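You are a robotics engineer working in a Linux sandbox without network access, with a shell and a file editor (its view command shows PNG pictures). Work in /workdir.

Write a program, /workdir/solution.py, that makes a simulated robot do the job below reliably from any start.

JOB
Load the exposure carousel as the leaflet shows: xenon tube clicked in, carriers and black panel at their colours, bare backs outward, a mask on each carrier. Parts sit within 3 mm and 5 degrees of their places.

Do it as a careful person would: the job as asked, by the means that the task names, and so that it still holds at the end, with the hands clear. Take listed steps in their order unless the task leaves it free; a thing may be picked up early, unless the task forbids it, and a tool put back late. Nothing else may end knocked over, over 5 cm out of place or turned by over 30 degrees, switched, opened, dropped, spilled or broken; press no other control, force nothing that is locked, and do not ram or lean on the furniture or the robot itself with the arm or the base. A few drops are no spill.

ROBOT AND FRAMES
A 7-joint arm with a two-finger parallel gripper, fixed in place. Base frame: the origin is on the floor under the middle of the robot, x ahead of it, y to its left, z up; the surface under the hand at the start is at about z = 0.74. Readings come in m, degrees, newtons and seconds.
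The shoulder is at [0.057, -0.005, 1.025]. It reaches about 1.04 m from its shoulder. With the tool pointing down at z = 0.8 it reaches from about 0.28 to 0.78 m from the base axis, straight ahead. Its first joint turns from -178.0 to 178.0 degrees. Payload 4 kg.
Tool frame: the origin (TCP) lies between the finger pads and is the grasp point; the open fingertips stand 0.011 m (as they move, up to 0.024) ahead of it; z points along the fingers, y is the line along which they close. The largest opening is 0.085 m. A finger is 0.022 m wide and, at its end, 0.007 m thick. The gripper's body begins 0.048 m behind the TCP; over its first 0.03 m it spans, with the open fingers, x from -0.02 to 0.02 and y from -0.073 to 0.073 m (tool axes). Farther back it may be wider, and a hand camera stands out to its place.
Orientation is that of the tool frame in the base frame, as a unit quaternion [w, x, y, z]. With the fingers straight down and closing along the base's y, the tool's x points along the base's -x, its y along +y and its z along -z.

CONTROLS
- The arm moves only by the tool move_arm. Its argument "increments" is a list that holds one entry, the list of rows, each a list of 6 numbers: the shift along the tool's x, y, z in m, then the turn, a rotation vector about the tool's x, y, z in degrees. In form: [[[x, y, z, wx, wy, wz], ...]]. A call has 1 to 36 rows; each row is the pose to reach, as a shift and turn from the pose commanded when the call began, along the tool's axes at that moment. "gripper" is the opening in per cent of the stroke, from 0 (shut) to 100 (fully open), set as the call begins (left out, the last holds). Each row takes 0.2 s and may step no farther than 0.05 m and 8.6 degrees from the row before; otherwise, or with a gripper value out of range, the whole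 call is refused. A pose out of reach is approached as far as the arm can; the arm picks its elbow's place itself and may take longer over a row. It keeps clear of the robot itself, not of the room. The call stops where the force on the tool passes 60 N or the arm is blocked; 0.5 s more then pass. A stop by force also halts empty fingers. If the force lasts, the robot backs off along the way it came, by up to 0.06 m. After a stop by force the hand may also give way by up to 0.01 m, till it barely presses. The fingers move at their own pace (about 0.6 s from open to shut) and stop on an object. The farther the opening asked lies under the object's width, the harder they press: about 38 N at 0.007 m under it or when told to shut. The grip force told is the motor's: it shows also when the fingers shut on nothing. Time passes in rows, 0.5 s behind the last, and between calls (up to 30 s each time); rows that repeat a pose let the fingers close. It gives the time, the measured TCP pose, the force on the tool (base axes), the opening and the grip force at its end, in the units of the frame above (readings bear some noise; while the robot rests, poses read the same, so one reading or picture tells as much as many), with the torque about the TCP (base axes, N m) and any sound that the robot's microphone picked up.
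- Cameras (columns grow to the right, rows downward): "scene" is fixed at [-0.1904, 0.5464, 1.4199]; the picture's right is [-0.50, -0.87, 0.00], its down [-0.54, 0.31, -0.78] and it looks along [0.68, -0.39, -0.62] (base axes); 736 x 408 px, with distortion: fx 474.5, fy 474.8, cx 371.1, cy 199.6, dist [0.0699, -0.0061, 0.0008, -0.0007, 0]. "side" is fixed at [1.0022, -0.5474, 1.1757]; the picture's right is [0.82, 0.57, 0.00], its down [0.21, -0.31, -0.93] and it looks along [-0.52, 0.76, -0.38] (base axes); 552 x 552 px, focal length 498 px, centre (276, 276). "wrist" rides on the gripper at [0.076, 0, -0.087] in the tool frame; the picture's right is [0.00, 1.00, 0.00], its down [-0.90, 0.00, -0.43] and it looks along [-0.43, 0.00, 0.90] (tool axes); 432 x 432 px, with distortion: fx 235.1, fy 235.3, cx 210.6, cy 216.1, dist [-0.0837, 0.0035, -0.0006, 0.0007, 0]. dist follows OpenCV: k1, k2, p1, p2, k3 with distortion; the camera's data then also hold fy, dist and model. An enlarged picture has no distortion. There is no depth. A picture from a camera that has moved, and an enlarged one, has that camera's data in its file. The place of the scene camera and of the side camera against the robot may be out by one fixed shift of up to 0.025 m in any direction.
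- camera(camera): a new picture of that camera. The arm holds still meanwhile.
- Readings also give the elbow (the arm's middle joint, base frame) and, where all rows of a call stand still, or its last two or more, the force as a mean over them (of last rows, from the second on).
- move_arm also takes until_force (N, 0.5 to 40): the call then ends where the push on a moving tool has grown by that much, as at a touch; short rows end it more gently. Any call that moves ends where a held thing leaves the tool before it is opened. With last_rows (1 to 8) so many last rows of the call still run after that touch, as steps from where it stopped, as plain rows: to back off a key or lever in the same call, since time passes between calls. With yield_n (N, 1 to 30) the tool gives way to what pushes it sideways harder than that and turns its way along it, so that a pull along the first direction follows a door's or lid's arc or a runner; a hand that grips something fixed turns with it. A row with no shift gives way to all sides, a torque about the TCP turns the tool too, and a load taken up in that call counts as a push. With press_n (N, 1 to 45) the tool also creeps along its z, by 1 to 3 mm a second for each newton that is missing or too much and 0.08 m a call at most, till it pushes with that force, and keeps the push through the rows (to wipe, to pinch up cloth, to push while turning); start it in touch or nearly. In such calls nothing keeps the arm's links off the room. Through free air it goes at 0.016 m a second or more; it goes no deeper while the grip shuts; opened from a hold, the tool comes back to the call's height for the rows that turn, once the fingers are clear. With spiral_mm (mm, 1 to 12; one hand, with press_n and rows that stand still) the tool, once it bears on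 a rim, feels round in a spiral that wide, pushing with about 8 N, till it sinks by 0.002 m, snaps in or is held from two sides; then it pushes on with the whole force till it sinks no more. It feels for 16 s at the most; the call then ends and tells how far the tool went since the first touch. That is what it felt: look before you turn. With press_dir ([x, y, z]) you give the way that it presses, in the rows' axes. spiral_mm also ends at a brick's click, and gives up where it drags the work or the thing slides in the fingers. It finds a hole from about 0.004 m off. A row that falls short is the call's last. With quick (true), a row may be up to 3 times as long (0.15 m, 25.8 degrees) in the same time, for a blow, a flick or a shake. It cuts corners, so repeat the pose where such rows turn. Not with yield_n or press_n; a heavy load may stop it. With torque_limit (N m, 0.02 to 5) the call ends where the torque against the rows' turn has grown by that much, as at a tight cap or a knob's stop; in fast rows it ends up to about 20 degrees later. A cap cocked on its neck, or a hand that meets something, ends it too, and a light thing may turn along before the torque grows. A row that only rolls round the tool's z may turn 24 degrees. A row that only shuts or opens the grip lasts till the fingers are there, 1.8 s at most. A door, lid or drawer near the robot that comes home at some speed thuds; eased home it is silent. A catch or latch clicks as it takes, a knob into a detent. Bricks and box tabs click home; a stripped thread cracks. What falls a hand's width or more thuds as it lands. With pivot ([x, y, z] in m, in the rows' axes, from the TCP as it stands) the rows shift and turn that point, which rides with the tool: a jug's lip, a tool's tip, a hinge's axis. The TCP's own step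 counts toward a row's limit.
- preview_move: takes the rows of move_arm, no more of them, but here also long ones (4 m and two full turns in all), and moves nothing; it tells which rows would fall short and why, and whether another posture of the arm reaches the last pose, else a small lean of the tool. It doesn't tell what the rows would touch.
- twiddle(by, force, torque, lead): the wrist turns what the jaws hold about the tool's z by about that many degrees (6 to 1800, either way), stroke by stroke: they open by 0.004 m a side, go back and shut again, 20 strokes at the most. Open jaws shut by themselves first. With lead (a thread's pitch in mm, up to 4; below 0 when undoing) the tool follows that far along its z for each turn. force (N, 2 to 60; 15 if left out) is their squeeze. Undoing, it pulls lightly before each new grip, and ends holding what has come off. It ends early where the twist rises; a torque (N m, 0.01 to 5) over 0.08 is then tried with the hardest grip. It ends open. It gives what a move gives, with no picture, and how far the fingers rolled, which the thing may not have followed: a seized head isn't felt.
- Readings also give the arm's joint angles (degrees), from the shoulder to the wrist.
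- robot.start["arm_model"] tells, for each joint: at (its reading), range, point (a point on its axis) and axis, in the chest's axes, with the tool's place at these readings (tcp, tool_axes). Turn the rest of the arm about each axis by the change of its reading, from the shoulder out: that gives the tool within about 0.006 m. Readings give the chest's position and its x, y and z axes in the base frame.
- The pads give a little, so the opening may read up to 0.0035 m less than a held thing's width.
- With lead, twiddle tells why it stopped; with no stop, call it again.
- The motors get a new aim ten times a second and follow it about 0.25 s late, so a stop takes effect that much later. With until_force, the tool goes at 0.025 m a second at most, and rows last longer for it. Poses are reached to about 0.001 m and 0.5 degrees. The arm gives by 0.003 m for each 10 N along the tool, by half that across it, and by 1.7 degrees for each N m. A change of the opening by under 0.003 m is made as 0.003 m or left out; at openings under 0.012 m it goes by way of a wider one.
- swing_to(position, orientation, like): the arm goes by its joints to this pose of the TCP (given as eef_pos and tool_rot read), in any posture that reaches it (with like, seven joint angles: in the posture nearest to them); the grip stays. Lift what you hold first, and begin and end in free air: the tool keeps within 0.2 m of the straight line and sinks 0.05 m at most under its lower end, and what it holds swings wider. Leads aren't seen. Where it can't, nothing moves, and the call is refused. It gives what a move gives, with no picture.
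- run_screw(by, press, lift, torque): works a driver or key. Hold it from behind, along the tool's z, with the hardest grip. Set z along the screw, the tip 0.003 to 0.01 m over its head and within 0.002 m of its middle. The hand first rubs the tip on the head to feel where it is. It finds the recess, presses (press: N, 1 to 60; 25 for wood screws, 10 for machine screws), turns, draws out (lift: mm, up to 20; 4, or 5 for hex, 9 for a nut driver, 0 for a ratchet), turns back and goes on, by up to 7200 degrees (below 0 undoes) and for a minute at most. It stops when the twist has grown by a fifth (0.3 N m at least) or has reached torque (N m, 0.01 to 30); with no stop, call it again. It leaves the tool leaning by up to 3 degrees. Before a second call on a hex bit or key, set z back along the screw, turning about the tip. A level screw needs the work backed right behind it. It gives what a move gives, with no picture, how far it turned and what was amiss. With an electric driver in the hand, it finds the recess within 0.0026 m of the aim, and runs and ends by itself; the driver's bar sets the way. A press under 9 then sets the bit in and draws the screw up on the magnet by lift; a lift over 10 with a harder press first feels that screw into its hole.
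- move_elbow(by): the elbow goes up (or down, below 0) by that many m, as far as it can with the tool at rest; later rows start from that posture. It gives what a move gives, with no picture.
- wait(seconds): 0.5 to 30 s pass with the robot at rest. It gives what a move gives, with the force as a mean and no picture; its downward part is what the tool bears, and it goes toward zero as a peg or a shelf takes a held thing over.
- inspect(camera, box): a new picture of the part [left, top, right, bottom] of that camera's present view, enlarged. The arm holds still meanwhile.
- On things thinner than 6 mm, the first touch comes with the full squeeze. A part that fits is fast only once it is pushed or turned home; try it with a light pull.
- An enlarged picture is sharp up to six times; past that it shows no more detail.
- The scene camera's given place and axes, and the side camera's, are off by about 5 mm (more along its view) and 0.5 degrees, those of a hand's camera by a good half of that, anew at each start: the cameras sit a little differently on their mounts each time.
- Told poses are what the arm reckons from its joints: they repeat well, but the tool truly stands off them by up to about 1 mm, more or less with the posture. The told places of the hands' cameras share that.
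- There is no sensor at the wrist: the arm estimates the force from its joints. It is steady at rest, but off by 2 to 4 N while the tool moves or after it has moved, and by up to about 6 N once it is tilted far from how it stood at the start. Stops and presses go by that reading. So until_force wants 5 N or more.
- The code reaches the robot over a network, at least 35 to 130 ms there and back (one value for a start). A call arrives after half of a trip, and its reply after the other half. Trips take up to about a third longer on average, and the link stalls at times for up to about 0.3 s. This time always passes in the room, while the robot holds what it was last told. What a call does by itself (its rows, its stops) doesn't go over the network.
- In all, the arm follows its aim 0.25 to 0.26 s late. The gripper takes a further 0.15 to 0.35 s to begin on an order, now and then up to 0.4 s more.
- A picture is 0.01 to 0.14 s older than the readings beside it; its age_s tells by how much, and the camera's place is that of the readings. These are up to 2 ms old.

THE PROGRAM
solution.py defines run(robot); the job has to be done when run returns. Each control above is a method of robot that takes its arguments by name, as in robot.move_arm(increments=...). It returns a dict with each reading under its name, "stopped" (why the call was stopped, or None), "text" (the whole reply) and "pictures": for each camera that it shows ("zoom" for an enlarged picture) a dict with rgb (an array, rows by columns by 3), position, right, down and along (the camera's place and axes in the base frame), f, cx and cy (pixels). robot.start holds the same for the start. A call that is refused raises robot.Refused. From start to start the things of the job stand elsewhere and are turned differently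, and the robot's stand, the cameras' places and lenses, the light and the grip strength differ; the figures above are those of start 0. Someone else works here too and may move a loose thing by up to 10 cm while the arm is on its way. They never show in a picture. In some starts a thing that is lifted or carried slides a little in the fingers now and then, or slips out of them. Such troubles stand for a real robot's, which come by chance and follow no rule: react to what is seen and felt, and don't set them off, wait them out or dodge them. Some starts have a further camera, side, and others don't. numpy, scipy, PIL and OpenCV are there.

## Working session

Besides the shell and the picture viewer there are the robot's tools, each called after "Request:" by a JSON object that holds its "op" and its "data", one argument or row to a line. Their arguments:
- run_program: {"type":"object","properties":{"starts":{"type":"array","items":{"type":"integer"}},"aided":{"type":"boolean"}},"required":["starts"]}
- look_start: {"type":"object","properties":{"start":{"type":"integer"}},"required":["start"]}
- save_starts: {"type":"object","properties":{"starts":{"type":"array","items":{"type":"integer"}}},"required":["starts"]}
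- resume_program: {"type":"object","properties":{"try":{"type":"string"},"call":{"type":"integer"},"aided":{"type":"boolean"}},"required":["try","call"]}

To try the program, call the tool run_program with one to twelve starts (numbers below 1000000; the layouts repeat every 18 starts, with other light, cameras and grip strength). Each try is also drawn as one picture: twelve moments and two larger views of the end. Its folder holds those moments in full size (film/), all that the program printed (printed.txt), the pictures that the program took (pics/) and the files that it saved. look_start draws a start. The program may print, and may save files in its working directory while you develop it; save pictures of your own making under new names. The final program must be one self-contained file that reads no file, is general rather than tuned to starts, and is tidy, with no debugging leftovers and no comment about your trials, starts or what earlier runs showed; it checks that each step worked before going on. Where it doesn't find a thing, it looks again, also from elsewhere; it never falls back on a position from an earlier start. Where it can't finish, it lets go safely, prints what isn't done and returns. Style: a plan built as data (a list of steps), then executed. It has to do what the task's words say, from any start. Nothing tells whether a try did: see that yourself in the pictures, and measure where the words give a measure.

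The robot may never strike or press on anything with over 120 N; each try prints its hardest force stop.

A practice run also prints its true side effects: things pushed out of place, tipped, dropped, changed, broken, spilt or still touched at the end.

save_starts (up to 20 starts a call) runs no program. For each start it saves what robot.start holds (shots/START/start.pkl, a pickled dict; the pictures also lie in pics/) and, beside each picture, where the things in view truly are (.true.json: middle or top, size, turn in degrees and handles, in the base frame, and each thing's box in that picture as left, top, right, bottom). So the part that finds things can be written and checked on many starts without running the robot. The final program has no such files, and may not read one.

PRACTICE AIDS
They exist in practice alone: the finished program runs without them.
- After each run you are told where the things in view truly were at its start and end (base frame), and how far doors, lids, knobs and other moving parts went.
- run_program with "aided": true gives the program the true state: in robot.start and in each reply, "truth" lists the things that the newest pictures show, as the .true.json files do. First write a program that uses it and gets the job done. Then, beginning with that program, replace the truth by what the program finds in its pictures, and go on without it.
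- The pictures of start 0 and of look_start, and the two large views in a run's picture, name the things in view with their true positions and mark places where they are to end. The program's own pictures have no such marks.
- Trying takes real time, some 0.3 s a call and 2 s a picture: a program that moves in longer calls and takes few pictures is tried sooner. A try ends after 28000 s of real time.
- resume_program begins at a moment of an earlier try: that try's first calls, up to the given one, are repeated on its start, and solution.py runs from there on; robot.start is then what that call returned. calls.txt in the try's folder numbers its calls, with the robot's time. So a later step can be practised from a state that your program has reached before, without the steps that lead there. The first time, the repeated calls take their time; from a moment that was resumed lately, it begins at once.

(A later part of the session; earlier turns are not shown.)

```bash
cd /workdir && cat src/a_base.py src/b_arm.py
```

```text
"""Load the exposure carousel: xenon tube, filter cylinder, cover, carriers, black panel, masks.

Lengths are in metres and angles in degrees. Poses are 4 x 4 matrices. A part's frame lies in the
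middle of its foot, z up and x along its width; a carrier's bare back faces its +y.
"""
from dataclasses import dataclass
from functools import cached_property
from itertools import combinations, product

import cv2
import numpy as np
from scipy.ndimage import map_coordinates, maximum_filter
from scipy.optimize import least_squares, linear_sum_assignment
from scipy.sparse.csgraph import dijkstra
from scipy.spatial import cKDTree
from scipy.spatial.transform import Rotation

TABLE_Z = 0.74
PLATE, PLATE_RADIUS = 0.010, 0.113
SLOT_RADIUS, SLOT_TOP, SLOT_HALF = 0.076, 0.016, (0.0271, 0.0086)
LABEL_OUT, LABEL_IN, LABEL_HALF = 0.105, 0.087, 0.018
SOCKET_RADIUS, SOCKET_TOP = 0.014, 0.014
RING_TOP = 0.008
RACK_PLACES = [(0.066 * (i - 1.5), y) for y, count in ((-0.04, 3), (0.04, 4)) for i in range(count)]
RACK_TUBE, RACK_HALF = (0.099, -0.04), (0.135, 0.060)
HEAD, FABRIC = 0.014, (0.019, 0.020, 0.1015)    # a carrier's coloured head; its fabric's half width, foot and top
HUES = {"red": 357, "orange": 26, "yellow": 49, "green": 130, "blue": 220, "purple": 278}
COLOURS = [*HUES, "black"]
STROKE = 0.085
TRAVEL_Z = TABLE_Z + 0.190      # the empty hand clears the loaded carousel
CARRY_Z = TABLE_Z + 0.050       # the foot of a carried part clears the masks and holders on the bench
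BERTH = 0.008                   # the room left between a carried part, or the hand, and taller things
UP = np.array([0.0, 0.0, 1.0])


class Trouble(Exception):
    """A step did not go as meant."""


class Astray(Trouble):
    """A part is not where it was taken to be."""


class Slipped(Trouble):
    """The held part left the fingers."""


# ---------------------------------------------------------------- geometry

def pose(rotation=np.eye(3), position=(0, 0, 0)):
    result = np.eye(4)
    result[:3, :3], result[:3, 3] = rotation, position
    return result


def shift(x=0.0, y=0.0, z=0.0):
    return pose(position=(x, y, z))


def turn(axis, angle):
    return pose(Rotation.from_euler(axis, angle, degrees=True).as_matrix())


def standing(position, yaw=0.0):
    return shift(*position) @ turn("z", yaw)


def twist(values):
    """The pose of a small shift and rotation vector (radians)."""
    return pose(Rotation.from_rotvec(values[3:]).as_matrix(), values[:3])


def inverse(frame):
    return pose(frame[:3, :3].T, -frame[:3, :3].T @ frame[:3, 3])


def carry(frame, points):
    return np.asarray(points, float) @ frame[:3, :3].T + frame[:3, 3]


def length(vector):
    return float(np.linalg.norm(vector))


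def unit(vectors):
    return vectors / (np.linalg.norm(vectors, axis=-1, keepdims=True) + 1e-12)


def wrap(angle):
    return (angle + 180.0) % 360.0 - 180.0


def bearing(vector):
    return float(np.degrees(np.arctan2(vector[1], vector[0])))


def heading(angle):
    return np.array([np.cos(np.radians(angle)), np.sin(np.radians(angle)), 0.0])


def on_plane(points):
    """The points' places on the bench as complex numbers."""
    return np.asarray(points)[..., 0] + 1j * np.asarray(points)[..., 1]


def angle_between(a, b):
    return float(np.degrees(np.arccos(np.clip(unit(a) @ unit(b), -1, 1))))


def pointing_down(yaw, tilt=0.0):
    """Tool orientation with its camera side toward yaw and the fingers tilted to that side."""
    return turn("z", yaw) @ turn("x", 180) @ turn("y", tilt)


def segment(a, b, count, margin=0.1):
    """Edge samples (point, tangent) along a line."""
    a, b = np.array(a, float), np.array(b, float)
    along = np.linspace(margin, 1 - margin, count)[:, None]
    return np.c_[a + along * (b - a), np.tile(unit(b - a), (count, 1))]


def circle(radius, z, count, centre=(0.0, 0.0)):
    a = np.arange(count) * 2 * np.pi / count
    return np.c_[centre[0] + radius * np.cos(a), centre[1] + radius * np.sin(a), np.full(count, z),
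                 -np.sin(a), np.cos(a), np.zeros(count)]


def rectangle(half_x, half_y, z, count_x, count_y):
    corners = [(-half_x, -half_y, z), (half_x, -half_y, z), (half_x, half_y, z), (-half_x, half_y, z)]
    return np.vstack([segment(corners[i], corners[(i + 1) % 4], (count_x, count_y)[i % 2]) for i in range(4)])


def carry_edges(frame, edges):
    return np.c_[carry(frame, edges[:, :3]), edges[:, 3:] @ frame[:3, :3].T]


def box_edges(eye, half_x, half_y, low, high, spacing):
    """The edges of a box that show from eye."""
    bounds = np.array([[-half_x, half_x], [-half_y, half_y], [low, high]])
    facing = np.c_[eye < bounds[:, 0], eye > bounds[:, 1]]
    edges = [np.zeros((0, 6))]
    for axis, first, second in product(range(3), (0, 1), (0, 1)):
        i, j = (axis + 1) % 3, (axis + 2) % 3
        if facing[i, first] or facing[j, second]:
            ends = np.zeros((2, 3))
            ends[:, axis], ends[:, i], ends[:, j] = bounds[axis], bounds[i, first], bounds[j, second]
            edges.append(segment(*ends, max(4, int(np.ptp(bounds[axis]) / spacing)), 0.15))
    return np.vstack(edges)


def flanks(eye, radius, low, high, count):
    """The two outline edges of a cylinder seen from eye."""
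    distance = length(eye[:2])
    if distance < 1.05 * radius:
        return np.zeros((0, 6))
    spread = np.degrees(np.arccos(radius / distance))
    feet = [radius * heading(bearing(eye) + side * spread) for side in (-1, 1)]
    return np.vstack([segment(foot + [0, 0, low], foot + [0, 0, high], count) for foot in feet])


def near_half(edges, eye):
    return edges[np.sum(edges[:, :2] * (eye[:2] - edges[:, :2]), axis=1) > 0]


def lattice(half_x, half_y, spacing):
    """Points that fill a level rectangle."""
    ticks = [np.linspace(-half, half, int(2 * half / spacing) + 2) for half in (half_x, half_y)]
    return np.array(list(product(*ticks, [0.0])))


def box_shell(half_x, half_y, height, spacing=0.005):
    outline = rectangle(half_x, half_y, 0, int(2 * half_x / spacing) + 2, int(2 * half_y / spacing) + 2)[:, :3]
    outline = np.vstack([outline, [(x, y, 0) for x in (-half_x, half_x) for y in (-half_y, half_y)]])
    return np.vstack([outline + [0, 0, z] for z in np.linspace(0, height, int(height / 0.012) + 2)])


def round_shell(radius, height, spacing=0.005):
    outline = circle(radius, 0, max(12, int(2 * np.pi * radius / spacing)))[:, :3]
    return np.vstack([outline + [0, 0, z] for z in np.linspace(0, height, int(height / 0.012) + 2)])


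# ---------------------------------------------------------------- the hand's shape

CAMERA_AT = np.array([0.076, 0.0, -0.087])
CAMERA_AXES = np.array([[0.0, 1.0, 0.0], [-0.9026, 0.0, -0.4305], [-0.4305, 0.0, 0.9026]])


def fingertip(opening):
    """How far the fingertips stand ahead of the TCP."""
    return 0.0245 - 0.0565 * (1 - np.sqrt(1 - ((opening / 2 - 0.0055) / 0.0565) ** 2))


def hand_boxes(opening):
    """Boxes (low and high corner, tool frame) round the hand; the last two lie behind the lens."""
    half, tip = opening / 2, fingertip(opening)
    finger = [((-0.011, half, tip - 0.038), (0.011, half + 0.007, tip)),
              ((-0.011, half, tip - 0.038), (0.011, half + 0.014, tip - 0.006)),
              ((-0.019, half, -0.048), (0.019, min(half + 0.032, 0.073), tip - 0.038)),
              ((-0.020, 0.0, -0.062), (0.020, min(half + 0.046, 0.073), -0.048)),
              ((-0.020, 0.0, -0.100), (0.020, 0.073, -0.062))]
    mirrored = [((low[0], -high[1], low[2]), (high[0], -low[1], high[2])) for low, high in finger]
    return np.array(finger + mirrored + [((-0.060, -0.045, -0.250), (0.040, 0.045, -0.070)),
                                         ((0.040, -0.022, -0.130), (0.105, 0.022, -0.078))])


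def hand_points(opening):
    shares = np.array(list(product(np.linspace(0, 1, 5), repeat=3)))
    return np.vstack([low + shares * (high - low) for low, high in hand_boxes(opening)])


def lowest(tool, opening):
    """The height of the hand's lowest point."""
    boxes = hand_boxes(opening)
    return (carry(tool, boxes.mean(axis=1))[:, 2] - np.diff(boxes, axis=1)[:, 0] / 2 @ np.abs(tool[2, :3])).min()


def clearance(tool, opening, points):
    """The least distance from the hand to any of the points."""
    boxes = hand_boxes(opening)
    local = carry(inverse(tool), points)
    local = local[((local > (-0.07, -0.083, -0.26)) & (local < (0.115, 0.083, 0.035))).all(axis=1)]
    outside = np.abs(local[:, None] - boxes.mean(axis=1)) - np.diff(boxes, axis=1)[:, 0] / 2
    gaps = np.linalg.norm(np.maximum(outside, 0), axis=2) + np.minimum(outside.max(axis=2), 0)
    return gaps.min(initial=0.01)


def hidden_by(frame, boxes, eye, points):
    """Which points have one of the boxes (given in frame) between themselves and eye."""
    back = inverse(frame)
    origin = carry(back, eye)
    rays = (carry(back, points) - origin)[:, None] + 1e-12
    a, b = (boxes[:, 0] - origin) / rays, (boxes[:, 1] - origin) / rays
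    enter, leave = np.minimum(a, b).max(axis=2), np.maximum(a, b).min(axis=2)
    return ((enter < leave) & (enter < 1) & (leave > 0)).any(axis=1)


# ---------------------------------------------------------------- moving

class Arm:
    """Moves the tool to poses in the base frame."""

    def __init__(self, robot):
        self.robot = robot
        model = robot.start["arm_model"]
        joints = np.array(model["point"]) + robot.start["chest position"]
        self.shoulder = np.array([*joints[0, :2], joints[1, 2]])
        self.upper, self.fore = length(joints[3] - joints[1]), length(joints[5] - joints[3])
        self.hand = length(np.array(model["tcp"]) - model["point"][5])
        self.holding = 0.0      # the opening at which the fingers hold a part
        self.sounds = ""
        self.read(robot.start)
        self.aim = self.tool

    def read(self, reply):
        w, x, y, z = reply["tool_rot"]
        self.tool = pose(Rotation.from_quat([x, y, z, w]).as_matrix(), reply["eef_pos"])
        self.opening, self.squeeze, self.push = reply["grip_width"], reply["gripper_force"], reply["wrist_force"][2]
        self.joints, self.elbow = np.array(reply["joint angles"]), np.array(reply["elbow"])
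        self.sounds += str(reply.get("heard") or "")
        self.text = reply["text"].lower()
        if self.holding and (abs(self.opening - self.holding) > 0.004 or "left the tool" in self.text):
            self.holding, self.aim = 0.0, self.tool
            raise Slipped("it slipped out of the fingers")

    def wrist(self, tool):
        return tool[:3, 3] - self.hand * tool[:3, 2] - self.shoulder

    def posture(self, tool):
        """Joint angles for a pose with the elbow straight up, and how far the arm is stretched."""
        wrist = self.wrist(tool)
        span, azimuth = length(wrist), bearing(wrist)
        bend = np.arccos(np.clip((span ** 2 - self.upper ** 2 - self.fore ** 2) / (2 * self.upper * self.fore), -1, 1))
        lean = np.arccos(wrist[2] / span) - np.arctan2(self.fore * np.sin(bend), self.upper + self.fore * np.cos(bend))
        forearm = np.sin(lean + bend) * heading(azimuth) + [0, 0, np.cos(lean + bend)]
        side, hinge = heading(azimuth + 90), unit(np.cross(forearm, tool[:3, 2]))
        roll = np.arctan2(-np.cross(side, hinge) @ forearm, side @ hinge)
        spin = np.arctan2(-hinge @ -tool[:3, 0], -hinge @ tool[:3, 1])
        joints = [azimuth, np.degrees(lean), 0, np.degrees(bend), np.degrees(roll),
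                  angle_between(forearm, tool[:3, 2]), np.degrees(spin)]
        return np.array(joints), span

    def spare(self, tool):
        """How much reach is left at a pose; below zero it is out of easy reach."""
        joints, span = self.posture(tool)
        return min(self.upper + self.fore - 0.008 - span, span - 0.30, (114 - joints[5]) * 0.003)

    def strain(self, tool):
        """A cost that grows as a pose nears the limits of the arm."""
        spare = self.spare(tool)
        if spare < -0.002:
            return np.inf
        return max(0.0, 0.03 - spare) * 100 + max(0.0, abs(self.posture(tool)[0][6]) - 120) / 15

    def run_rows(self, poses, **options):
        """One call through the poses. Tells whether it got to the last one."""
        rows = []
        for goal in poses:
            step = inverse(self.aim) @ goal
            rows.append([*map(float, step[:3, 3]), *map(float, Rotation.from_matrix(step[:3, :3]).as_rotvec(True))])
        reply = self.robot.move_arm(increments=[rows], **options)
        self.read(reply)
        arrived = not reply["stopped"] and "out of reach" not in self.text
        self.aim = poses[-1] if arrived and "press_n" not in options else self.tool
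        return arrived

    def follow(self, poses, **options):
        return all(self.run_rows(poses[i:i + 20], **options) for i in range(0, len(poses), 20))

    def line(self, goal, step=0.03, **options):
        """Go straight to a pose that is turned only a little from the present one."""
        start = self.aim
        rotation = Rotation.from_matrix(start[:3, :3].T @ goal[:3, :3]).as_rotvec()
        way = goal[:3, 3] - start[:3, 3]
        count = int(max(1, np.ceil(length(way) / step), np.ceil(np.degrees(length(rotation)) / 7)))
        return self.follow([pose(start[:3, :3] @ Rotation.from_rotvec(rotation * s).as_matrix(), start[:3, 3] + way * s)
                            for s in np.arange(1, count + 1) / count], **options)

    def turning(self, goal):
        """The turn to a pose, the way round that the last joint allows: orientations by share, and its size."""
        start = self.aim
        spun = self.posture(start)[0]
        spun[6] = self.joints[6] + wrap(spun[6] - self.joints[6])
        wanted = self.posture(goal)[0]
        rough = wanted[6] - spun[6] + wrap(wanted[0] - spun[0])
        yaw = rough + wrap(bearing(goal[:3, 1]) - bearing(start[:3, 1]) - rough)
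        rest = Rotation.from_matrix(start[:3, :3].T @ (turn("z", -yaw) @ goal)[:3, :3]).as_rotvec()

        def turned(share):
            return (turn("z", yaw * share) @ start)[:3, :3] @ Rotation.from_rotvec(rest * share).as_matrix()

        return turned, abs(yaw) + np.degrees(length(rest))

    def thread(self, corners, goal):
        """Go from corner to corner with the TCP, turning as goal has it wherever the reach allows."""
        turned, angle = self.turning(goal)
        lengths = np.linalg.norm(np.diff(corners, axis=0), axis=1)
        progress = np.cumsum(np.r_[0, lengths]) / lengths.sum()

        def legs(shares):
            counts = np.ceil(np.maximum(lengths / 0.025, np.diff(shares) * angle / 7.5)).astype(int)
            return [[pose(turned(shares[i] + s * (shares[i + 1] - shares[i])), corners[i] + s * (corners[i + 1] - corners[i]))
                     for s in np.arange(1, count + 1) / count] for i, count in enumerate(counts) if count]

        choices = [legs(progress ** power) for power in (1, 2, 5, 0.5, 0.2)]
        best = max(choices, key=lambda choice: min(0.0, *map(self.spare, sum(choice, []))))
        return all(self.follow([self.raised(tool, 0) for tool in leg]) for leg in best)

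    def sweep(self, goal):
        """Cross free air to a pose."""
        start, (turned, angle) = self.aim, self.turning(goal)
        first, last = self.wrist(start), self.wrist(goal)
        slant = max(length(start[:2, 2]), length(goal[:2, 2]))
        way = length(last - first) + self.hand * np.radians(angle) * slant
        count = int(max(1, np.ceil(way / 0.04), np.ceil(angle / 8)))
        poses = []
        for s in np.arange(1, count + 1) / count:
            position = self.shoulder + first + (last - first) * s + self.hand * turned(s)[:, 2]
            position[2] = start[2, 3] + (goal[2, 3] - start[2, 3]) * s
            poses.append(pose(turned(s), position))
        for _ in range(20):
            tight = [i for i, p in enumerate(poses[:-1]) if self.spare(p) < min(0, self.spare(start), self.spare(goal))]
            for i, j in product(tight, range(count - 1)):
                pull = 0.004 / len(tight) * np.sin(np.pi * (j + 1) / count) / np.sin(np.pi * (i + 1) / count)
                poses[j] = shift(*-pull * heading(bearing(self.wrist(poses[j])))) @ poses[j]
        return self.follow(poses)

    def raised(self, tool, height):
        """The pose lifted to a height, and drawn toward the shoulder as far as the reach asks."""
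        lifted = shift(z=max(0.0, height - tool[2, 3])) @ tool
        inward = shift(*-0.003 * heading(bearing(self.wrist(lifted))))
        for _ in range(70):
            if self.spare(lifted) >= -0.002 or length(self.wrist(lifted)) < 0.4:
                break
            lifted = inward @ lifted
        return lifted

    def column(self, tool, height):
        """The way up from a pose to a height: straight, as far as the reach allows."""
        step = 0.015 if self.holding else 0.025
        return [self.raised(tool, z) for z in np.linspace(tool[2, 3], height, int(np.ceil((height - tool[2, 3]) / step)) + 1)]

    def rise(self, height):
        if self.aim[2, 3] < height - 0.002:
            self.follow(self.column(self.aim, height)[1:])

    def swing(self, goal):
        """Go by the joints into the elbow-up posture at a pose."""
        x, y, z, w = Rotation.from_matrix(goal[:3, :3]).as_quat()
        like = np.clip(self.posture(goal)[0], -170, 170)
        try:
            reply = self.robot.swing_to(position=goal[:3, 3].tolist(), orientation=[float(v) for v in (w, x, y, z)],
                                        like=like.tolist())
        except self.robot.Refused:
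            return False
        self.read(reply)
        self.aim = self.tool if reply["stopped"] else goal
        return not reply["stopped"]

    def lift_elbow(self):
        """Bring the elbow back over the line from the shoulder to the wrist, if it has drifted aside."""
        if abs((self.elbow - self.shoulder) @ heading(bearing(self.wrist(self.tool)) + 90)) > 0.08:
            try:
                self.read(self.robot.move_elbow(by=0.2))
            except self.robot.Refused:
                pass

    def travel(self, goal, height=TRAVEL_Z):
        """Go to a pose with the TCP at least that high on the way across, and higher if the hand hangs below its fingertips."""
        height += max(0.0, *[tool[2, 3] - fingertip(0) - lowest(tool, self.opening) for tool in (self.aim, goal)])
        self.rise(height)
        if not self.holding:
            self.lift_elbow()
        way = self.column(goal, max(height, goal[2, 3]))[::-1]
        if not self.sweep(way[0]):
            self.rise(height + 0.07)
            if not (self.swing(self.raised(goal, height + 0.07)) and self.line(way[0])):
                raise Trouble("the arm did not get across")
        if not self.follow(way[1:]):
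            raise Trouble("the arm did not get down to its place")

    def settle(self, goal, point=(0, 0, 0), within=0.0004):
        """Nudge the aim until the point that rides with the tool is where the goal has it."""
        for _ in range(4):
            miss = carry(goal, point) - carry(self.tool, point)
            if self.push > 10 or (length(miss[:2]) < within and abs(miss[2]) < 2 * within):
                break
            self.run_rows([shift(*np.clip(0.8 * miss, -0.004, 0.004)) @ self.aim])

    def open(self, opening):
        """Set the fingers and wait for them."""
        self.holding = 0.0
        self.run_rows([self.aim], gripper=100 * float(np.clip(opening / STROKE, 0, 1)))

    def close_on(self, width):
        """Grip a thing of that width. Tells whether it is there."""
        self.open(width - 0.008)
        self.run_rows([self.aim] * 2)
        if self.squeeze > 8 and abs(self.opening - width) < 0.004:
            self.holding = self.opening
        return self.holding > 0
```

```bash
cd /workdir && cat src/c_eye.py src/d_parts.py
```

```text
# ---------------------------------------------------------------- seeing

class View:
    """An enlarged picture of the hand camera, with the things known to hide parts of it."""

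    def __init__(self, picture, mount, blockers=()):
        self.rgb = np.asarray(picture["rgb"])
        self.image = cv2.GaussianBlur(self.rgb.astype(np.float32), (0, 0), 0.8)
        axes = np.array([picture["right"], picture["down"], picture["along"]]).T
        self.told = pose(Rotation.from_matrix(axes).as_matrix(), picture["position"])
        self.focal, self.centre = picture["f"], np.array([picture["cx"], picture["cy"]])
        self.blockers = list(blockers)
        self.set_mount(mount)

    def set_mount(self, mount):
        self.camera = self.told @ mount
        self.eye = self.camera[:3, 3]

    def depth(self, points):
        return (points - self.eye) @ self.camera[:3, 2]

    def project(self, points):
        local = (np.asarray(points) - self.eye) @ self.camera[:3, :3]
        return local[..., :2] / np.maximum(local[..., 2:], 1e-3) * self.focal + self.centre

    def on_level(self, pixels, z):
        flat = (np.asarray(pixels, float) - self.centre) / self.focal
        rays = np.concatenate([flat, np.ones_like(flat[..., :1])], axis=-1) @ self.camera[:3, :3].T
        return self.eye + rays * (z - self.eye[2]) / np.minimum(rays[..., 2:], -1e-3)

    def shows(self, points, border=3):
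        pixels = self.project(points)
        seen = ((pixels > border) & (pixels < np.array(self.rgb.shape[1::-1]) - 1 - border)).all(axis=-1)
        for frame, boxes in self.blockers:
            seen &= ~hidden_by(frame, boxes, self.eye, points)
        return seen

    def uncovered(self):
        """Which pixels nothing known stands in front of."""
        rows, columns = self.rgb.shape[:2]
        pixels = np.stack(np.meshgrid(np.arange(2, columns, 4), np.arange(2, rows, 4)), axis=-1)
        seen = self.shows(self.on_level(pixels.reshape(-1, 2), TABLE_Z), border=0).reshape(pixels.shape[:2])
        return cv2.resize(cv2.erode(seen.astype(np.uint8), None), (columns, rows), interpolation=cv2.INTER_NEAREST) > 0

    def sample(self, pixels, image=None):
        image = self.image if image is None else image
        where = [pixels[..., 1], pixels[..., 0]]
        if image.ndim == 2:
            return map_coordinates(image, where, order=1, mode="nearest")
        return np.stack([map_coordinates(image[..., k], where, order=1, mode="nearest") for k in range(3)], axis=-1)

    def balanced(self):
        """The picture in units of the bench's own grey."""
        small = self.image[::4, ::4].reshape(-1, 3)
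        plain = small[(np.ptp(small, axis=1) < 0.3 * small.max(axis=1)) & (small.max(axis=1) > 70)]
        return self.image / (np.median(plain, axis=0) if len(plain) > 50 else 170.0)

    @cached_property
    def edge_gaps(self):
        """For eight directions: how many pixels it is to the nearest edge that runs about that way."""
        level = np.log(self.image + 25)
        slopes = np.stack([cv2.Sobel(level, cv2.CV_32F, *order) for order in ((1, 0), (0, 1))])
        dx, dy = np.take_along_axis(slopes, np.hypot(*slopes).argmax(axis=2)[None, ..., None], axis=3)[..., 0]
        faint = max(0.06, 2.2 * np.median(np.hypot(dx, dy)))
        edges = cv2.Canny(*[(2000 * d).astype(np.int16) for d in (dx, dy)], 2000 * faint, 3600 * faint, L2gradient=True) > 0
        runs = np.arctan2(dx, -dy) * 8 / np.pi
        return np.array([cv2.distanceTransform((~edges | (np.abs((runs - k + 4) % 8 - 4) > 0.9)).astype(np.uint8), cv2.DIST_L2, 3)
                         for k in range(8)])

    def across(self, edges):
        """Each edge sample's pixel, its normal in the picture, and the length of a pixel there."""
        pixels = self.project(edges[:, :3])
        tangents = unit(self.project(edges[:, :3] + 1e-4 * edges[:, 3:]) - pixels)
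        return pixels, np.c_[-tangents[:, 1], tangents[:, 0]], self.depth(edges[:, :3]) / self.focal

    def steps(self, pixels, normals, reach, image=None):
        """Brightness steps along the normals: their offsets in pixels and their strengths."""
        offsets = np.arange(-reach - 2, reach + 2.1, 0.7)
        tangents = np.c_[normals[:, 1], -normals[:, 0]]
        spots = (pixels[:, None, None] + normals[:, None, None] * offsets[:, None, None]
                 + tangents[:, None, None] * np.array([-3.0, -1.5, 0.0, 1.5, 3.0])[:, None])
        profile = self.sample(spots, image).mean(axis=2)
        change = profile[:, 2:] - profile[:, :-2]
        slope = np.abs(change) if change.ndim == 2 else np.linalg.norm(change, axis=2) / np.sqrt(3)
        before, here, after = slope[:, :-2], slope[:, 1:-1], slope[:, 2:]
        exact = offsets[2:-2] + 0.35 * np.clip((before - after) / (before - 2 * here + after - 1e-9), -1, 1)
        return exact, np.where((here >= before) & (here > after), here, 0.0)


class EdgeMatch:
    """Edge samples of a model in some views, the steps found near them, and how they move with the pose."""

    def __init__(self, views, outline, frame, freedom, reach):
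        slopes, offsets, weights = [np.zeros((0, len(freedom)))], [np.zeros((0, 12))], [np.zeros((0, 12))]
        for view in views:
            local = outline(carry(inverse(frame), view.eye))
            local = local[view.shows(carry(frame, local[:, :3]))]
            if not len(local):
                continue
            pixels, normals, size = view.across(carry_edges(frame, local))
            moved = [view.project(carry(frame @ twist(0.01 * way), local[:, :3])) for way in freedom]
            slope = np.stack([np.sum((m - pixels) * normals, axis=1) * size * 100 for m in moved], axis=1)
            where, strength = view.steps(pixels, normals, max(4.0, reach / np.median(size)))
            best = np.argsort(-strength, axis=1)[:, :12]
            strength = np.take_along_axis(strength, best, axis=1)
            slopes.append(slope)
            offsets.append(np.take_along_axis(where, best, axis=1) * size[:, None])
            weights.append(strength ** 2 / (strength ** 2 + 3.5 ** 2) * (0.75 + 0.25 * strength / (strength + 15)))
        self.slopes, self.offsets, self.weights = np.vstack(slopes), np.vstack(offsets), np.vstack(weights)

    def likeliest(self, changes, blur):
        """Of many changes of the pose, the one that puts most samples on a step."""
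        ladder = np.arange(-0.03, 0.03, blur / 2)
        table = (self.weights[..., None] * np.exp(-0.5 * ((self.offsets[..., None] - ladder) / blur) ** 2)).max(axis=1)
        rungs = np.clip(np.rint((changes @ self.slopes.T + 0.03) / (blur / 2)).astype(int), 0, len(ladder) - 1)
        return changes[np.argmax(table[np.arange(len(table)), rungs].sum(axis=1))]

    def nearest(self, change, blur):
        misses = self.offsets - (self.slopes @ change)[:, None]
        weights = self.weights * np.exp(-0.5 * (misses / blur) ** 2)
        rows, best = np.arange(len(misses)), weights.argmax(axis=1)
        return misses[rows, best], weights[rows, best]


def fit_edges(views, outline, frame, search, slack=()):
    """Fit a model's edges to the views.

    search and slack are twists in the model's frame: the first are searched through to their full
    size, the second only give a little. Returns the pose and the share of the edges that were found.
    """
    search = np.array(search, float).reshape(-1, 6)
    freedom = np.vstack([search, np.array(slack, float).reshape(-1, 6)])
    extent = np.abs(EdgeMatch(views, outline, frame, search, 0.0).slopes)
    if len(extent) < 12:
        return frame, 0.0
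    extent = np.percentile(extent, 95, axis=0)
    for share in (1.0, 0.25):
        counts = np.clip(np.ceil(share * extent / 0.0004), 1, 13).astype(int)
        changes = np.array(list(product(*[np.linspace(-share, share, 2 * n + 1) for n in counts])))
        match = EdgeMatch(views, outline, frame, search, min(0.025, share * extent.sum() + 0.001))
        if len(match.slopes) < 12:
            return frame, 0.0
        blur = max(0.0003, 0.7 * (share * extent / counts).max())
        frame = frame @ twist(match.likeliest(changes, blur) @ search)
    stiffness = np.r_[np.full(len(search), 0.0001), np.full(len(freedom) - len(search), 0.0006)] ** 2
    match, change = EdgeMatch(views, outline, frame, freedom, 0.002), np.zeros(len(freedom))
    for blur in (0.0004, 0.0004, 0.0003, 0.0003, 0.0002, 0.0002, 0.0002):
        misses, weights = match.nearest(change, blur)
        weighted = match.slopes.T * weights
        change += np.linalg.solve(weighted @ match.slopes + np.diag(stiffness), weighted @ misses - stiffness * change)
    return frame @ twist(change @ freedom), float(match.nearest(change, 0.0003)[1].sum() / max(12, len(match.slopes)))


def ways(x=0.0, y=0.0, z=0.0, roll=0.0, pitch=0.0, yaw=0.0, about=np.eye(4)):
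    """Twists of the given sizes, along and round the axes of the frame about."""
    twists = np.diag([x, y, z, *np.radians([roll, pitch, yaw])])
    shifts, turns = twists[:, :3] @ about[:3, :3].T, twists[:, 3:] @ about[:3, :3].T
    return np.c_[shifts + np.cross(about[:3, 3], turns), turns][twists.any(axis=1)]


def tint(colours):
    """Colours as points of the hue circle, as far out as they are saturated."""
    r, g, b = np.moveaxis(colours, -1, 0)
    return (r - (g + b) / 2 + 1j * np.sqrt(0.75) * (g - b)) / (colours.max(axis=-1) + 0.15)


def unlikeness(colours):
    """How far each balanced colour is from each of COLOURS."""
    tints = tint(colours)[..., None]
    off = np.abs(np.angle(tints * np.exp(-1j * np.radians(list(HUES.values())))))
    coloured = np.minimum(off / np.radians(45), 1.5) + np.clip(1 - np.abs(tints) / 0.2, 0, 1)
    black = np.clip(np.abs(tints) / 0.2 - 0.4, 0, 1.5) + np.clip(colours.mean(axis=-1, keepdims=True) * 2 - 1.1, 0, 1)
    return np.concatenate([coloured, black], axis=-1)


def name_colours(colours):
    """Give each of seven colours a name of its own; also tells the worst mismatch."""
    costs = unlikeness(np.array(colours))
    rows, columns = linear_sum_assignment(costs)
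    return [COLOURS[c] for c in columns], costs[rows, columns].max()


def colour_at(views, points):
    """The median balanced colour of the points in the views that show them, or None."""
    found = [view.sample(view.project(points[view.shows(points)]), view.balanced()) for view in views]
    found = np.vstack(found)
    return np.median(found, axis=0) if len(found) else None


def slot_frame(index):
    """Where a carrier stands in the carousel's frame, its back outward."""
    return turn("z", index * 360 / 7) @ shift(y=SLOT_RADIUS)


def label_points(index):
    return carry(turn("z", index * 360 / 7), [(x, y, 0) for x in (-0.009, 0, 0.009) for y in (0.096, 0.099)])


def label_edges():
    corners = [(-LABEL_HALF, LABEL_IN + 0.006, 0), (-LABEL_HALF, LABEL_OUT, 0),
               (LABEL_HALF, LABEL_OUT, 0), (LABEL_HALF, LABEL_IN + 0.006, 0)]
    return np.vstack([segment(*corners[i:i + 2], count) for i, count in enumerate((4, 8, 4))])


def carousel_outline(eye):
    mouth = [rectangle(SLOT_HALF[0] - inset, SLOT_HALF[1] - inset, SLOT_TOP, 6, 3) for inset in (0, 0.0025)]
    one = np.vstack([label_edges(), carry_edges(shift(y=SLOT_RADIUS), np.vstack(mouth))])
    return np.vstack([carry_edges(turn("z", i * 360 / 7), one) for i in range(7)]
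                     + [circle(SOCKET_RADIUS, SOCKET_TOP - 0.0005, 24)])


def spot_carousel(views, level):
    """The carousel's rough pose from its ring of coloured labels, or None."""
    radius, best, best_cost = 0.098, None, 0.75
    for view in views:
        tints = tint(view.balanced())
        count, _, stats, middles = cv2.connectedComponentsWithStats((np.abs(tints) > 0.16).astype(np.uint8))
        spots = view.on_level(middles, level)
        areas = stats[:, 4] * (view.depth(spots) / view.focal) ** 2
        spots = spots[(areas > 8e-5) & (areas < 1.2e-3)]
        flat = spots[:, 0] + 1j * spots[:, 1]
        for (a, b), sense in product(combinations(flat, 2), (1, -1)):
            if not 0.072 < abs(a - b) < 0.098:
                continue
            corner = np.exp(sense * 2j * np.pi * np.arange(7) / 7)
            centre = (a * corner[1] - b) / (corner[1] - 1)
            gaps = np.abs(centre + (a - centre) * corner[:, None] - flat)
            hit = gaps.min(axis=1) < 0.02
            if hit.sum() < 4:
                continue
            (centre, spoke), *_ = np.linalg.lstsq(np.c_[np.ones(7), corner][hit], flat[gaps.argmin(axis=1)][hit], rcond=None)
            frame = standing((centre.real, centre.imag, level), np.degrees(np.angle(spoke)) - 90)
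            labels = [carry(frame, label_points(i)) for i in range(7)]
            if abs(abs(spoke) - radius) > 0.008 or not view.shows(np.vstack(labels)).all():
                continue
            cost = np.sort(unlikeness(np.array([colour_at([view], p) for p in labels])).min(axis=0))[-2]
            if cost - 0.05 * hit.sum() < best_cost:
                best, best_cost = frame, cost - 0.05 * hit.sum()
    return best


def calibrate(views, carousel):
    """Fit the carousel's place on the bench and the camera's error on its mount to the labels."""
    edges = np.vstack([carry_edges(turn("z", i * 360 / 7), label_edges()) for i in range(7)])
    darkness = [view.image.min(axis=2) for view in views]
    values = np.zeros(9)
    loose = np.array([0.02, 0.02, 0.1, 0.003, 0.003, 0.006, 0.006, 0.006, 0.006])

    def arrange(values):
        for view in views:
            view.set_mount(twist(values[3:]))
        return carousel @ twist(np.r_[values[:2], 0, 0, 0, values[2]])

    def misses(values, found):
        points = carry(arrange(values), edges[:, :3])
        return np.concatenate([np.sum((view.project(points[ok]) - pixels) * normals, axis=1) * size / 0.0003
                               for view, (ok, pixels, normals, size) in zip(views, found)] + [3 * values / loose])

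    for reach in (0.009, 0.006, 0.004, 0.002, 0.0015):
        placed, found = carry_edges(arrange(values), edges), []
        for view, image in zip(views, darkness):
            pixels, normals, size = view.across(placed)
            where, strength = view.steps(pixels, normals, reach / np.median(size), image)
            ahead = normals[:, None] * 1.5
            spots = pixels[:, None] + normals[:, None] * where[..., None]
            strength *= view.sample(spots - ahead, image) > view.sample(spots + ahead, image)
            best = np.arange(len(pixels)), strength.argmax(axis=1)
            ok = view.shows(placed[:, :3]) & (strength[best] > 12)
            found.append((ok, spots[best][ok], normals[ok], size[ok]))
        values = least_squares(misses, values, args=(found,), loss="cauchy", x_scale=loose).x
    agreed = np.sum(np.abs(misses(values, found)[:-len(values)]) < 2.5) / (len(edges) * len(views))
    return arrange(values), twist(values[3:]), agreed
# ---------------------------------------------------------------- the parts

def tube_outline(eye):
    return np.vstack([circle(0.0075, 0.112, 28), flanks(eye, 0.008, 0.095, 0.110, 6), flanks(eye, 0.008, 0.001, 0.024, 5),
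                      *[near_half(circle(0.0079, z, 20), eye) for z in (0.0, 0.025, 0.094)]])


def cylinder_outline(eye):
    return np.vstack([circle(0.027, 0.125, 48), circle(0.024, 0.125, 48), flanks(eye, 0.027, 0.0, 0.120, 16),
                      near_half(circle(0.027, 0.0, 48), eye)])


def cover_dots():
    return [0.015 * heading(45 * i)[:2] for i in range(8)]


def cover_outline(eye):
    return np.vstack([circle(0.0274, 0.020, 48)] + [circle(0.003, 0.020, 8, dot) for dot in cover_dots()])


def carrier_outline(eye):
    top = [segment((-0.019, y, 0.12), (0.019, y, 0.12), 14) for y in (-0.0038, 0.0038)]
    top += [segment((x, -0.002, 0.12), (x, 0.002, 0.12), 6) for x in (-0.021, 0.021)]
    head = box_edges(eye, 0.022, 0.0038, 0.12 - HEAD, 0.118, 0.003)
    body = box_edges(eye, 0.0225, 0.004, 0.0, 0.12 - HEAD, 0.004)
    upright = np.abs(body[:, 5]) > 0.5
    return np.vstack([*top, head[head[:, 2] < 0.1179], body[upright][::2], body[~upright & (body[:, 2] < 0.05)]])


def mask_outline(eye):
    edges = [box_edges(eye, 0.0251, 0.0066, 0.0, 0.038, 0.003)]
    edges += [rectangle(0.0241, 0.0056, z, 12, 4) for z, facing in ((0.038, eye[2] > 0.038), (0.0, eye[2] < 0)) if facing]
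    return np.vstack(edges)


def stencil(samples, first, second, sign):
    """Rows of an edge sample, the normals of two faces, and 1 within a part, -1 just round it or 0 on its edge.

    A row counts in those views that see just one of its two faces.
    """
    return np.c_[samples, np.tile([*first, *second, sign], (len(samples), 1))]


def prism_stencil(half, corners, low, high, signs=(1, 0, -1), floor=True):
    rows = []
    normals = [heading(360 * i / corners) for i in range(corners + 1)]
    for sign in signs:
        size, bottom, top = np.array([*half, 0]) - sign * 0.002, low + sign * 0.002, high - sign * 0.002
        feet = [(a + b) / (1 + a @ b) * size for a, b in zip(normals, normals[1:])]
        for i, foot in enumerate(feet):
            uprights = segment(foot + bottom * UP, foot + top * UP, 2 + int((high - low) / 0.02))
            rows.append(stencil(uprights, normals[i], normals[i + 1], sign))
            across = segment(feet[i - 1], foot, 1 + int(length(foot - feet[i - 1]) / 0.011), 0.2)
            for z, face in ((top, UP), (bottom, -UP))[:1 + floor]:
                rows.append(stencil(carry_edges(shift(z=z), across), normals[i], face, sign))
    return np.vstack(rows)


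def face_stencil(samples, normal, sign):
    return stencil(samples, normal, (0, 0, 0), sign)


def fabric_border(y, inset):
    half, low, high = FABRIC
    border = rectangle(half - inset, (high - low) / 2 - inset, 0, 3, 5)
    return carry_edges(shift(y=y, z=(low + high) / 2) @ turn("x", 90), border)


def tube_stencil():
    return np.vstack([prism_stencil((0.0077, 0.0077), 8, 0, 0.025), prism_stencil((0.0077, 0.0077), 8, 0.094, 0.112, [0]),
                      *[stencil(segment(0.007 * heading(a + 22.5) + 0.03 * UP, 0.007 * heading(a + 22.5) + 0.09 * UP, 4),
                                heading(a), heading(a + 45), 0) for a in range(0, 360, 45)]])


def cover_stencil():
    blanks = np.vstack([circle(0.007, 0.02, 8), circle(0.015, 0.02, 16)[1::2], circle(0.0225, 0.02, 8)])
    return np.vstack([face_stencil(circle(0.015, 0.02, 8), UP, 1), face_stencil(blanks, UP, -1),
                      prism_stencil((0.0265, 0.0265), 12, 0.01, 0.02, [0]), face_stencil(circle(0.0217, 0, 24), -UP, 0)])


def carrier_stencil():
    half, front, back = (0.0225, 0.004), (0, -1, 0), (0, 1, 0)
    return np.vstack([HEAD_STENCIL, prism_stencil(half, 4, 0, 0.120 - HEAD, [0]), face_stencil(fabric_border(0.004, 0.004), back, -1),
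                      *[face_stencil(fabric_border(-0.004, 0.0024 * sign), front, sign) for sign in (1, 0, -1)]])


def mask_stencil():
    half, rows = np.array([0.0251, 0.0066, 0.019]), [prism_stencil((0.0251, 0.0066), 4, 0, 0.038, (1, -1))]
    for axis, sense in product(range(3), (1, -1)):
        order = np.roll([0, 1, 2], 2 - axis)
        border = rectangle(*half[order[:2]], sense * half[axis], *(1 + half[order[:2]] // 0.007).astype(int))
        rows.append(face_stencil(carry_edges(pose(np.eye(3)[:, order], (0, 0, 0.019)), border), sense * np.eye(3)[axis], 0))
    return np.vstack(rows)


HEAD_STENCIL = prism_stencil((0.0225, 0.004), 4, 0.120 - HEAD, 0.120, floor=False)


@dataclass(eq=False)
class Kind:
    """The shape of a part, how it is recognised and how it may be held."""
    half: tuple
    height: float
    outline: object
    stencil: np.ndarray
    spots: tuple            # the heights on its axis where it catches the eye
    depth: float            # how far the fingertips reach down from its top
    sides: dict             # bearings of the camera, in the part's frame, for a grip, and their costs
    rests: tuple = (0, 90)  # the tilts in which it is looked for all over the bench
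    round: bool = False
    reversible: bool = False

    def __post_init__(self):
        self.shell = round_shell(self.half[0], self.height) if self.round else box_shell(*self.half, self.height)
        self.box = np.array([[(-self.half[0], -self.half[1], 0), (*self.half, self.height)]])
        self.pivot = self.spots[0] * UP
        self.flips = [np.eye(4), shift(z=self.height) @ turn("x", 180)][:1 + self.reversible]

    def width(self, side):
        return 2 * self.half[0 if self.round or side % 180 else 1]

    def rolled_level(self, frame):
        """A round part's pose spun about its own axis until its x axis is level."""
        return frame @ turn("z", bearing(frame[2]) + 90) if self.round and abs(frame[2, 2]) < 0.9 else frame

    def contour(self, eye):
        """The edges that show from eye, whichever way the part lies."""
        rows = self.stencil[self.stencil[:, 12] == 0]
        facing = [np.sum((eye - rows[:, :3]) * normals, axis=1) > 0 for normals in (rows[:, 6:9], rows[:, 9:12])]
        return rows[facing[0] != facing[1], :6]


ALL_ROUND = dict.fromkeys(range(0, 360, 30), 0)
TUBE = Kind((0.008, 0.008), 0.112, tube_outline, tube_stencil(), (0.0125, 0.103), 0.018, ALL_ROUND, round=True)
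CYLINDER = Kind((0.027, 0.027), 0.125, cylinder_outline, prism_stencil((0.0265, 0.0265), 12, 0, 0.125), (0.0625, 0.025),
                0.026, ALL_ROUND, round=True, reversible=True)
COVER = Kind((0.028, 0.028), 0.020, cover_outline, cover_stencil(), (0.020,), 0.010, ALL_ROUND, (0, 180), round=True)
CARRIER = Kind((0.0225, 0.004), 0.120, carrier_outline, carrier_stencil(), (0.113, 0.097, 0.040), 0.028,
               {90: 0, 270: 2, 0: 16, 180: 16}, ())
MASK = Kind((0.0251, 0.0066), 0.038, mask_outline, mask_stencil(), (0.019,), 0.020,
            {0: 0, 180: 0, 90: 2, 270: 2}, reversible=True)
KINDS = {"tube": TUBE, "cylinder": CYLINDER, "cover": COVER, "mask": MASK, **dict.fromkeys(COLOURS, CARRIER)}
PAD = 0.010                     # from the spot that is gripped to the fingertips


@dataclass(eq=False)
class Part:
    name: str
    frame: np.ndarray = None    # None while its place is not known
    last: np.ndarray = None     # where it was when it got lost
    placed: bool = False

    @property
    def kind(self):
        return KINDS[self.name]

    def middle(self):
        return carry(self.frame, (0, 0, self.kind.height / 2))

    def shell(self):
        return carry(self.frame, self.kind.shell)

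    def upright(self):
        return self.frame[2, 2] > 0.995

    def lose(self, spot):
        self.frame, self.last, self.placed = None, np.array([*spot[:2], TABLE_Z]), False


def grip_frame(kind, side, tilt):
    """The tool's pose in the frame of a part that it holds."""
    return shift(z=kind.height - kind.depth + PAD) @ pointing_down(side, tilt) @ shift(z=PAD - fingertip(kind.width(side)))
```

```bash
cd /workdir && cat src/e_find.py
```

```text
# ---------------------------------------------------------------- finding

def ramp(values, zero, one):
    return np.clip((values - zero) / (one - zero), 0, 1)


def surround(bright, size):
    """The brightness with all dark spots under that many pixels filled in."""
    return cv2.morphologyEx(bright, cv2.MORPH_CLOSE, np.ones((int(size) | 1,) * 2, np.uint8)) + 0.01


def cue(view, name):
    """How much each pixel looks like the named part: 0 to 1, or NaN where the hand is in the way."""
    colours = view.balanced()
    r, g, b = np.moveaxis(colours + 0.02, -1, 0)
    bright, grey = colours.max(axis=2), ramp(np.abs(tint(colours)), 0.24, 0.14)
    scale = view.focal / (view.eye[2] - TABLE_Z)
    if name in ("mask", "black"):
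        likeness = ramp(bright / np.minimum(surround(bright, 0.075 * scale), 1), 0.75, 0.5) * grey
        if name == "mask":
            likeness = np.maximum(likeness, ramp(b / r, 1.05, 1.11) * ramp(bright, 1.15, 1.0) * grey)
    elif name == "cylinder":
        likeness = ramp(1 - r / g, 0.015, 0.055) * ramp(b / g, 1.03, 1.0) * grey
    elif name == "tube":
        ground = cv2.medianBlur(np.clip(100 * bright, 0, 255).astype(np.uint8), int(0.05 * scale) | 1) / 100 + 0.1
        likeness = ramp((bright + 0.1) / ground, 1.05, 1.2) * grey
    elif name == "cover":
        ground = surround(bright, 0.014 * scale)
        likeness = ramp(bright / ground, 0.85, 0.55) * ramp(ground, 0.4, 0.6)
    else:
        likeness = ramp(unlikeness(colours)[..., COLOURS.index(name)], 0.5, 0.25) * ramp(np.abs(tint(colours)), *((0.27, 0.37) if name == "blue" else (0.15, 0.22)))
    return np.pad(np.where(view.uncovered(), likeness, np.nan), 1, constant_values=np.nan).astype(np.float32)


class Evidence:
    """What several views show of one kind of part."""

    def __init__(self, views, name, floor=None):
        self.views, self.cues, self.floor = views, [cue(view, name) for view in views], floor

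    def readings(self, points):
        for view, likeness in zip(self.views, self.cues):
            pixels = np.clip(view.project(points) + 1.5, 0, np.array(likeness.shape[::-1]) - 1).astype(int)
            yield view, likeness[pixels[..., 1], pixels[..., 0]]

    def lay(self, stencil, frames):
        """Lay a stencil at each pose. For each view: the points, which of them count, and the likeness there."""
        points, first, second = stencil[:, :3], stencil[:, 6:9], stencil[:, 9:12]
        placed = points @ frames[:, :3, :3].transpose(0, 2, 1) + frames[:, None, :3, 3]
        for view, values in self.readings(placed):
            eyes = np.einsum("nij,ni->nj", frames[:, :3, :3], view.eye - frames[:, :3, 3])
            counts = (eyes @ first.T > np.sum(points * first, axis=1)) != (eyes @ second.T > np.sum(points * second, axis=1))
            yield view, placed, counts, values

    def match(self, stencil, frames):
        """For each pose: the likeness within the part's outline less that just round it, over the views."""
        stencil, scores = stencil[stencil[:, 12] != 0], []
        for _, _, counts, values in self.lay(stencil, frames):
            seen = counts & ~np.isnan(values)
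            inside, outside = (np.where(seen & side, values, 0).sum(axis=1) / np.maximum((seen & side).sum(axis=1), 1)
                               for side in (stencil[:, 12] > 0, stencil[:, 12] < 0))
            scores.append(np.where(seen.sum(axis=1) > 0.8 * counts.sum(axis=1), inside - outside, np.nan))
        return np.nansum(scores, axis=0) / np.maximum(np.sum(~np.isnan(scores), axis=0), 2)

    def trace(self, stencil, frames, blur):
        """For each pose: the share of the part's outline that has an edge within about blur of it."""
        stencil, found, seen, whole = stencil[stencil[:, 12] == 0], 0.0, 0, 0
        ahead = 1e-3 * stencil[:, 3:6] @ frames[:, :3, :3].transpose(0, 2, 1)
        for view, placed, counts, values in self.lay(stencil, frames):
            rows, columns = np.nonzero(counts & ~np.isnan(values))
            points = placed[rows, columns]
            pixels = view.project(points)
            runs = np.rint(np.angle(on_plane(view.project(points + ahead[rows, columns]) - pixels)) * 8 / np.pi).astype(int) % 8
            gaps = view.edge_gaps[runs, (pixels[:, 1] + 0.5).astype(int), (pixels[:, 0] + 0.5).astype(int)]
            found += np.bincount(rows, 1 / (1 + (gaps * view.depth(points) / view.focal / blur) ** 2), len(frames))
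            seen, whole = seen + np.bincount(rows, minlength=len(frames)), np.maximum(whole, counts.sum(axis=1))
        return found / np.maximum(seen, 2 * whole + 1)

    def fits(self, kind, frames, blur):
        """How well each pose explains the views, by colour and by edges, while it neither sinks in nor floats."""
        shells = kind.shell[::7] @ frames[:, :3, :3].transpose(0, 2, 1) + frames[:, None, :3, 3]
        sunk = (self.floor(shells, -0.004) - shells[..., 2]).max(axis=1)
        afloat = (shells[..., 2] - self.floor(shells, 0.0, PLATE + SLOT_TOP)).min(axis=1)
        share = 0.5 if kind in (CARRIER, CYLINDER) else 0.25
        return (share * self.match(kind.stencil, frames) + (1 - share) * self.trace(kind.stencil, frames, blur)
                - 20 * np.maximum(0, sunk - 0.001) - 0.2 * ramp(afloat, 0.003, 0.02))

    def blobs(self, centre, radius, levels, count):
        """The points on the levels where the likeness stands out most in all views."""
        ticks, reliefs = np.arange(-radius, radius, 0.003), []
        grid = np.stack(np.meshgrid(centre[0] + ticks, centre[1] + ticks, levels, indexing="ij"), axis=-1)
        for layer in np.moveaxis(grid, 2, 0):
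            values = np.array([values for _, values in self.readings(layer)])
            agreed = np.where(np.sum(~np.isnan(values), axis=0) >= 2, np.nan_to_num(values, nan=1.0).min(axis=0), 0)
            reliefs.append(cv2.GaussianBlur(agreed, (0, 0), 4) - cv2.GaussianBlur(agreed, (0, 0), 10))
        relief = np.stack(reliefs, axis=-1)
        peaks = (relief == maximum_filter(relief, (7, 7, 3))) & (relief > 0.01)
        return grid[peaks][np.argsort(-relief[peaks])[:count]]


def climb(score, frames, pivot, freedom, rounds=14, brood=12):
    """Improve each of many poses by ever smaller random shifts and turns about its pivot."""
    dice = np.random.default_rng(0)
    scores = score(frames)
    for size in np.geomspace(1, 0.12, rounds):
        steps = dice.normal(size=(len(frames) * brood, 6)) * freedom * size
        young = np.repeat(frames, brood, axis=0)
        middles = young[:, :3, :3] @ pivot + young[:, :3, 3]
        young[:, :3, :3] = Rotation.from_rotvec(steps[:, 3:]).as_matrix() @ young[:, :3, :3]
        young[:, :3, 3] = middles + steps[:, :3] - young[:, :3, :3] @ pivot
        tried = score(young).reshape(-1, brood)
        best = np.arange(len(frames)) * brood + tried.argmax(axis=1)
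        better = tried.max(axis=1) > scores
        frames[better], scores[better] = young[best[better]], tried.max(axis=1)[better]
    return frames, scores


def distinct(frames, scores, points, apart):
    """(score, pose) pairs, best first, without those that put the points close to where a better one has them."""
    places, kept = np.array([carry(frame, points).ravel() for frame in frames]), []
    for i in np.argsort(-scores):
        if (np.linalg.norm(places[kept] - places[i], axis=1) > apart).all():
            kept.append(i)
    return [(scores[i], frames[i]) for i in kept]


SLIDE = np.array([0.005, 0.005, 0, 0, 0, 0.3])
TUMBLE = np.array([0.004, 0.004, 0.004, 0.25, 0.25, 0.25])


def seek_standing(evidence, kind, centre, radius, floor):
    """Candidates for a part that stands on the given level."""
    def score(frames):
        return evidence.match(HEAD_STENCIL if kind is CARRIER else kind.stencil, frames)

    spots = evidence.blobs(centre, radius, [floor + kind.pivot[2]], 100)
    if not len(spots):
        return []
    if kind.round:
        ways_to_stand = np.array([standing(offset, yaw) for offset in lattice(0.013, 0.013, 0.003) for yaw in (0, 15, 30)])
    else:
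        ways_to_stand = np.array([turn("z", yaw) @ shift(x) for yaw in range(0, 180, 15) for x in (-0.014, 0, 0.014)])
    frames = np.array([shift(*spot[:2], floor) @ ways_to_stand for spot in spots])
    scores = np.array([score(row) for row in frames])
    best = np.argsort(-scores.max(axis=1))[:20, None]
    frames = frames[best, np.argsort(-scores[best[:, 0]], axis=1)[:, :3]].reshape(-1, 4, 4)
    return distinct(*climb(score, frames, kind.pivot, SLIDE / (1 + kind.round)), kind.pivot, 0.025)


def lookalikes(kind):
    """Changes of a pose that leave much of the part's look as it is: swings about its pivot, and turns end for end."""
    swings = [shift(*kind.pivot) @ turn("x", angle) @ shift(*-kind.pivot) for angle in range(0, 360, 6)]
    swaps = [shift(z=share * kind.height) @ turn("x", 180) for share in np.arange(0.7, 1.31, 0.05)]
    return np.array([change @ turn("z", angle) for change in swings + swaps for angle in (0, 90, 180)])


def refine(evidence, kind, frames):
    """Candidates from rough poses of a part that may lie any way."""
    middle, frames, ends = kind.height / 2 * UP, np.array(frames), kind.box[0] * (0, 1 - kind.round, 1)
    for blur, size, pivot, count in ((0.004, 1.0, kind.pivot, 40), (0.002, 0.6, kind.pivot, 30), (0.0015, 0.25, middle, 20),
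                                     (0.001, 0.08, middle, 20)):
        found = distinct(*climb(lambda f: evidence.fits(kind, f, blur), frames, pivot, TUMBLE * size), ends, 0.006)[:count]
        if size > 0.5:
            others = np.vstack([frame @ lookalikes(kind) for _, frame in found[:6]])
            found += distinct(others, evidence.fits(kind, others, blur), ends, 0.012)[:20]
        frames = np.array([frame for _, frame in found])
    return found


def seek_fallen(evidence, kind, centre, radius):
    """Rough poses of a part that may lie, lean or stand any way."""
    leans = [turn("x", a) @ turn("z", b) for a in (0, 25, 55, 75, 90, 105, 125) for b in ((0,) if kind.round else (0, 90, 180))]
    poses = np.array([turn("z", yaw) @ lean @ shift(z=-spot) for yaw in range(0, 360, 15) for lean in leans for spot in kind.spots])
    seeds = []
    for spot in evidence.blobs(centre, radius, TABLE_Z + np.arange(0.007, kind.height + 0.03, 0.012), 50):
        frames = shift(*spot) @ poses
        seeds += list(frames[np.argsort(-evidence.fits(kind, frames, 0.005))[:6]])
    spots = np.array([shift(*spot) for spot in lattice(radius, radius, 0.008) + [*centre[:2], TABLE_Z]])
    for rest in [turn("x", angle) for angle in kind.rests]:
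        rest = shift(z=-carry(rest, kind.shell)[:, 2].min()) @ rest
        yaws = [0] if kind.round and abs(rest[2, 2]) > 0.5 else range(0, 180 if kind.reversible else 360, 12)
        frames = np.array([spots @ turn("z", yaw) @ rest for yaw in yaws])
        scores = np.array([evidence.trace(kind.stencil, row, 0.004) for row in frames])
        seeds += list(frames.reshape(-1, 4, 4)[np.argsort(-scores.ravel())[:30]])
    return seeds


def fit_rack(carriers):
    """The rack's pose from carriers that stand in it, or None."""
    found, places = on_plane([frame[:3, 3] for frame in carriers]), on_plane(RACK_PLACES)
    best, most = None, 3
    for frame, place, flip in product(carriers, places, (1, -1)):
        spin = flip * on_plane(frame[:3, 0])
        gaps = np.abs(on_plane(frame[:3, 3]) + spin * (places - place) - found[:, None])
        hit = gaps.min(axis=1) < 0.022
        if hit.sum() > most:
            (centre, spin), *_ = np.linalg.lstsq(np.vander(places[gaps.argmin(axis=1)[hit]], 2, True), found[hit], rcond=None)
            best, most = standing((centre.real, centre.imag, TABLE_Z + PLATE), np.degrees(np.angle(spin))), hit.sum()
    return best
```

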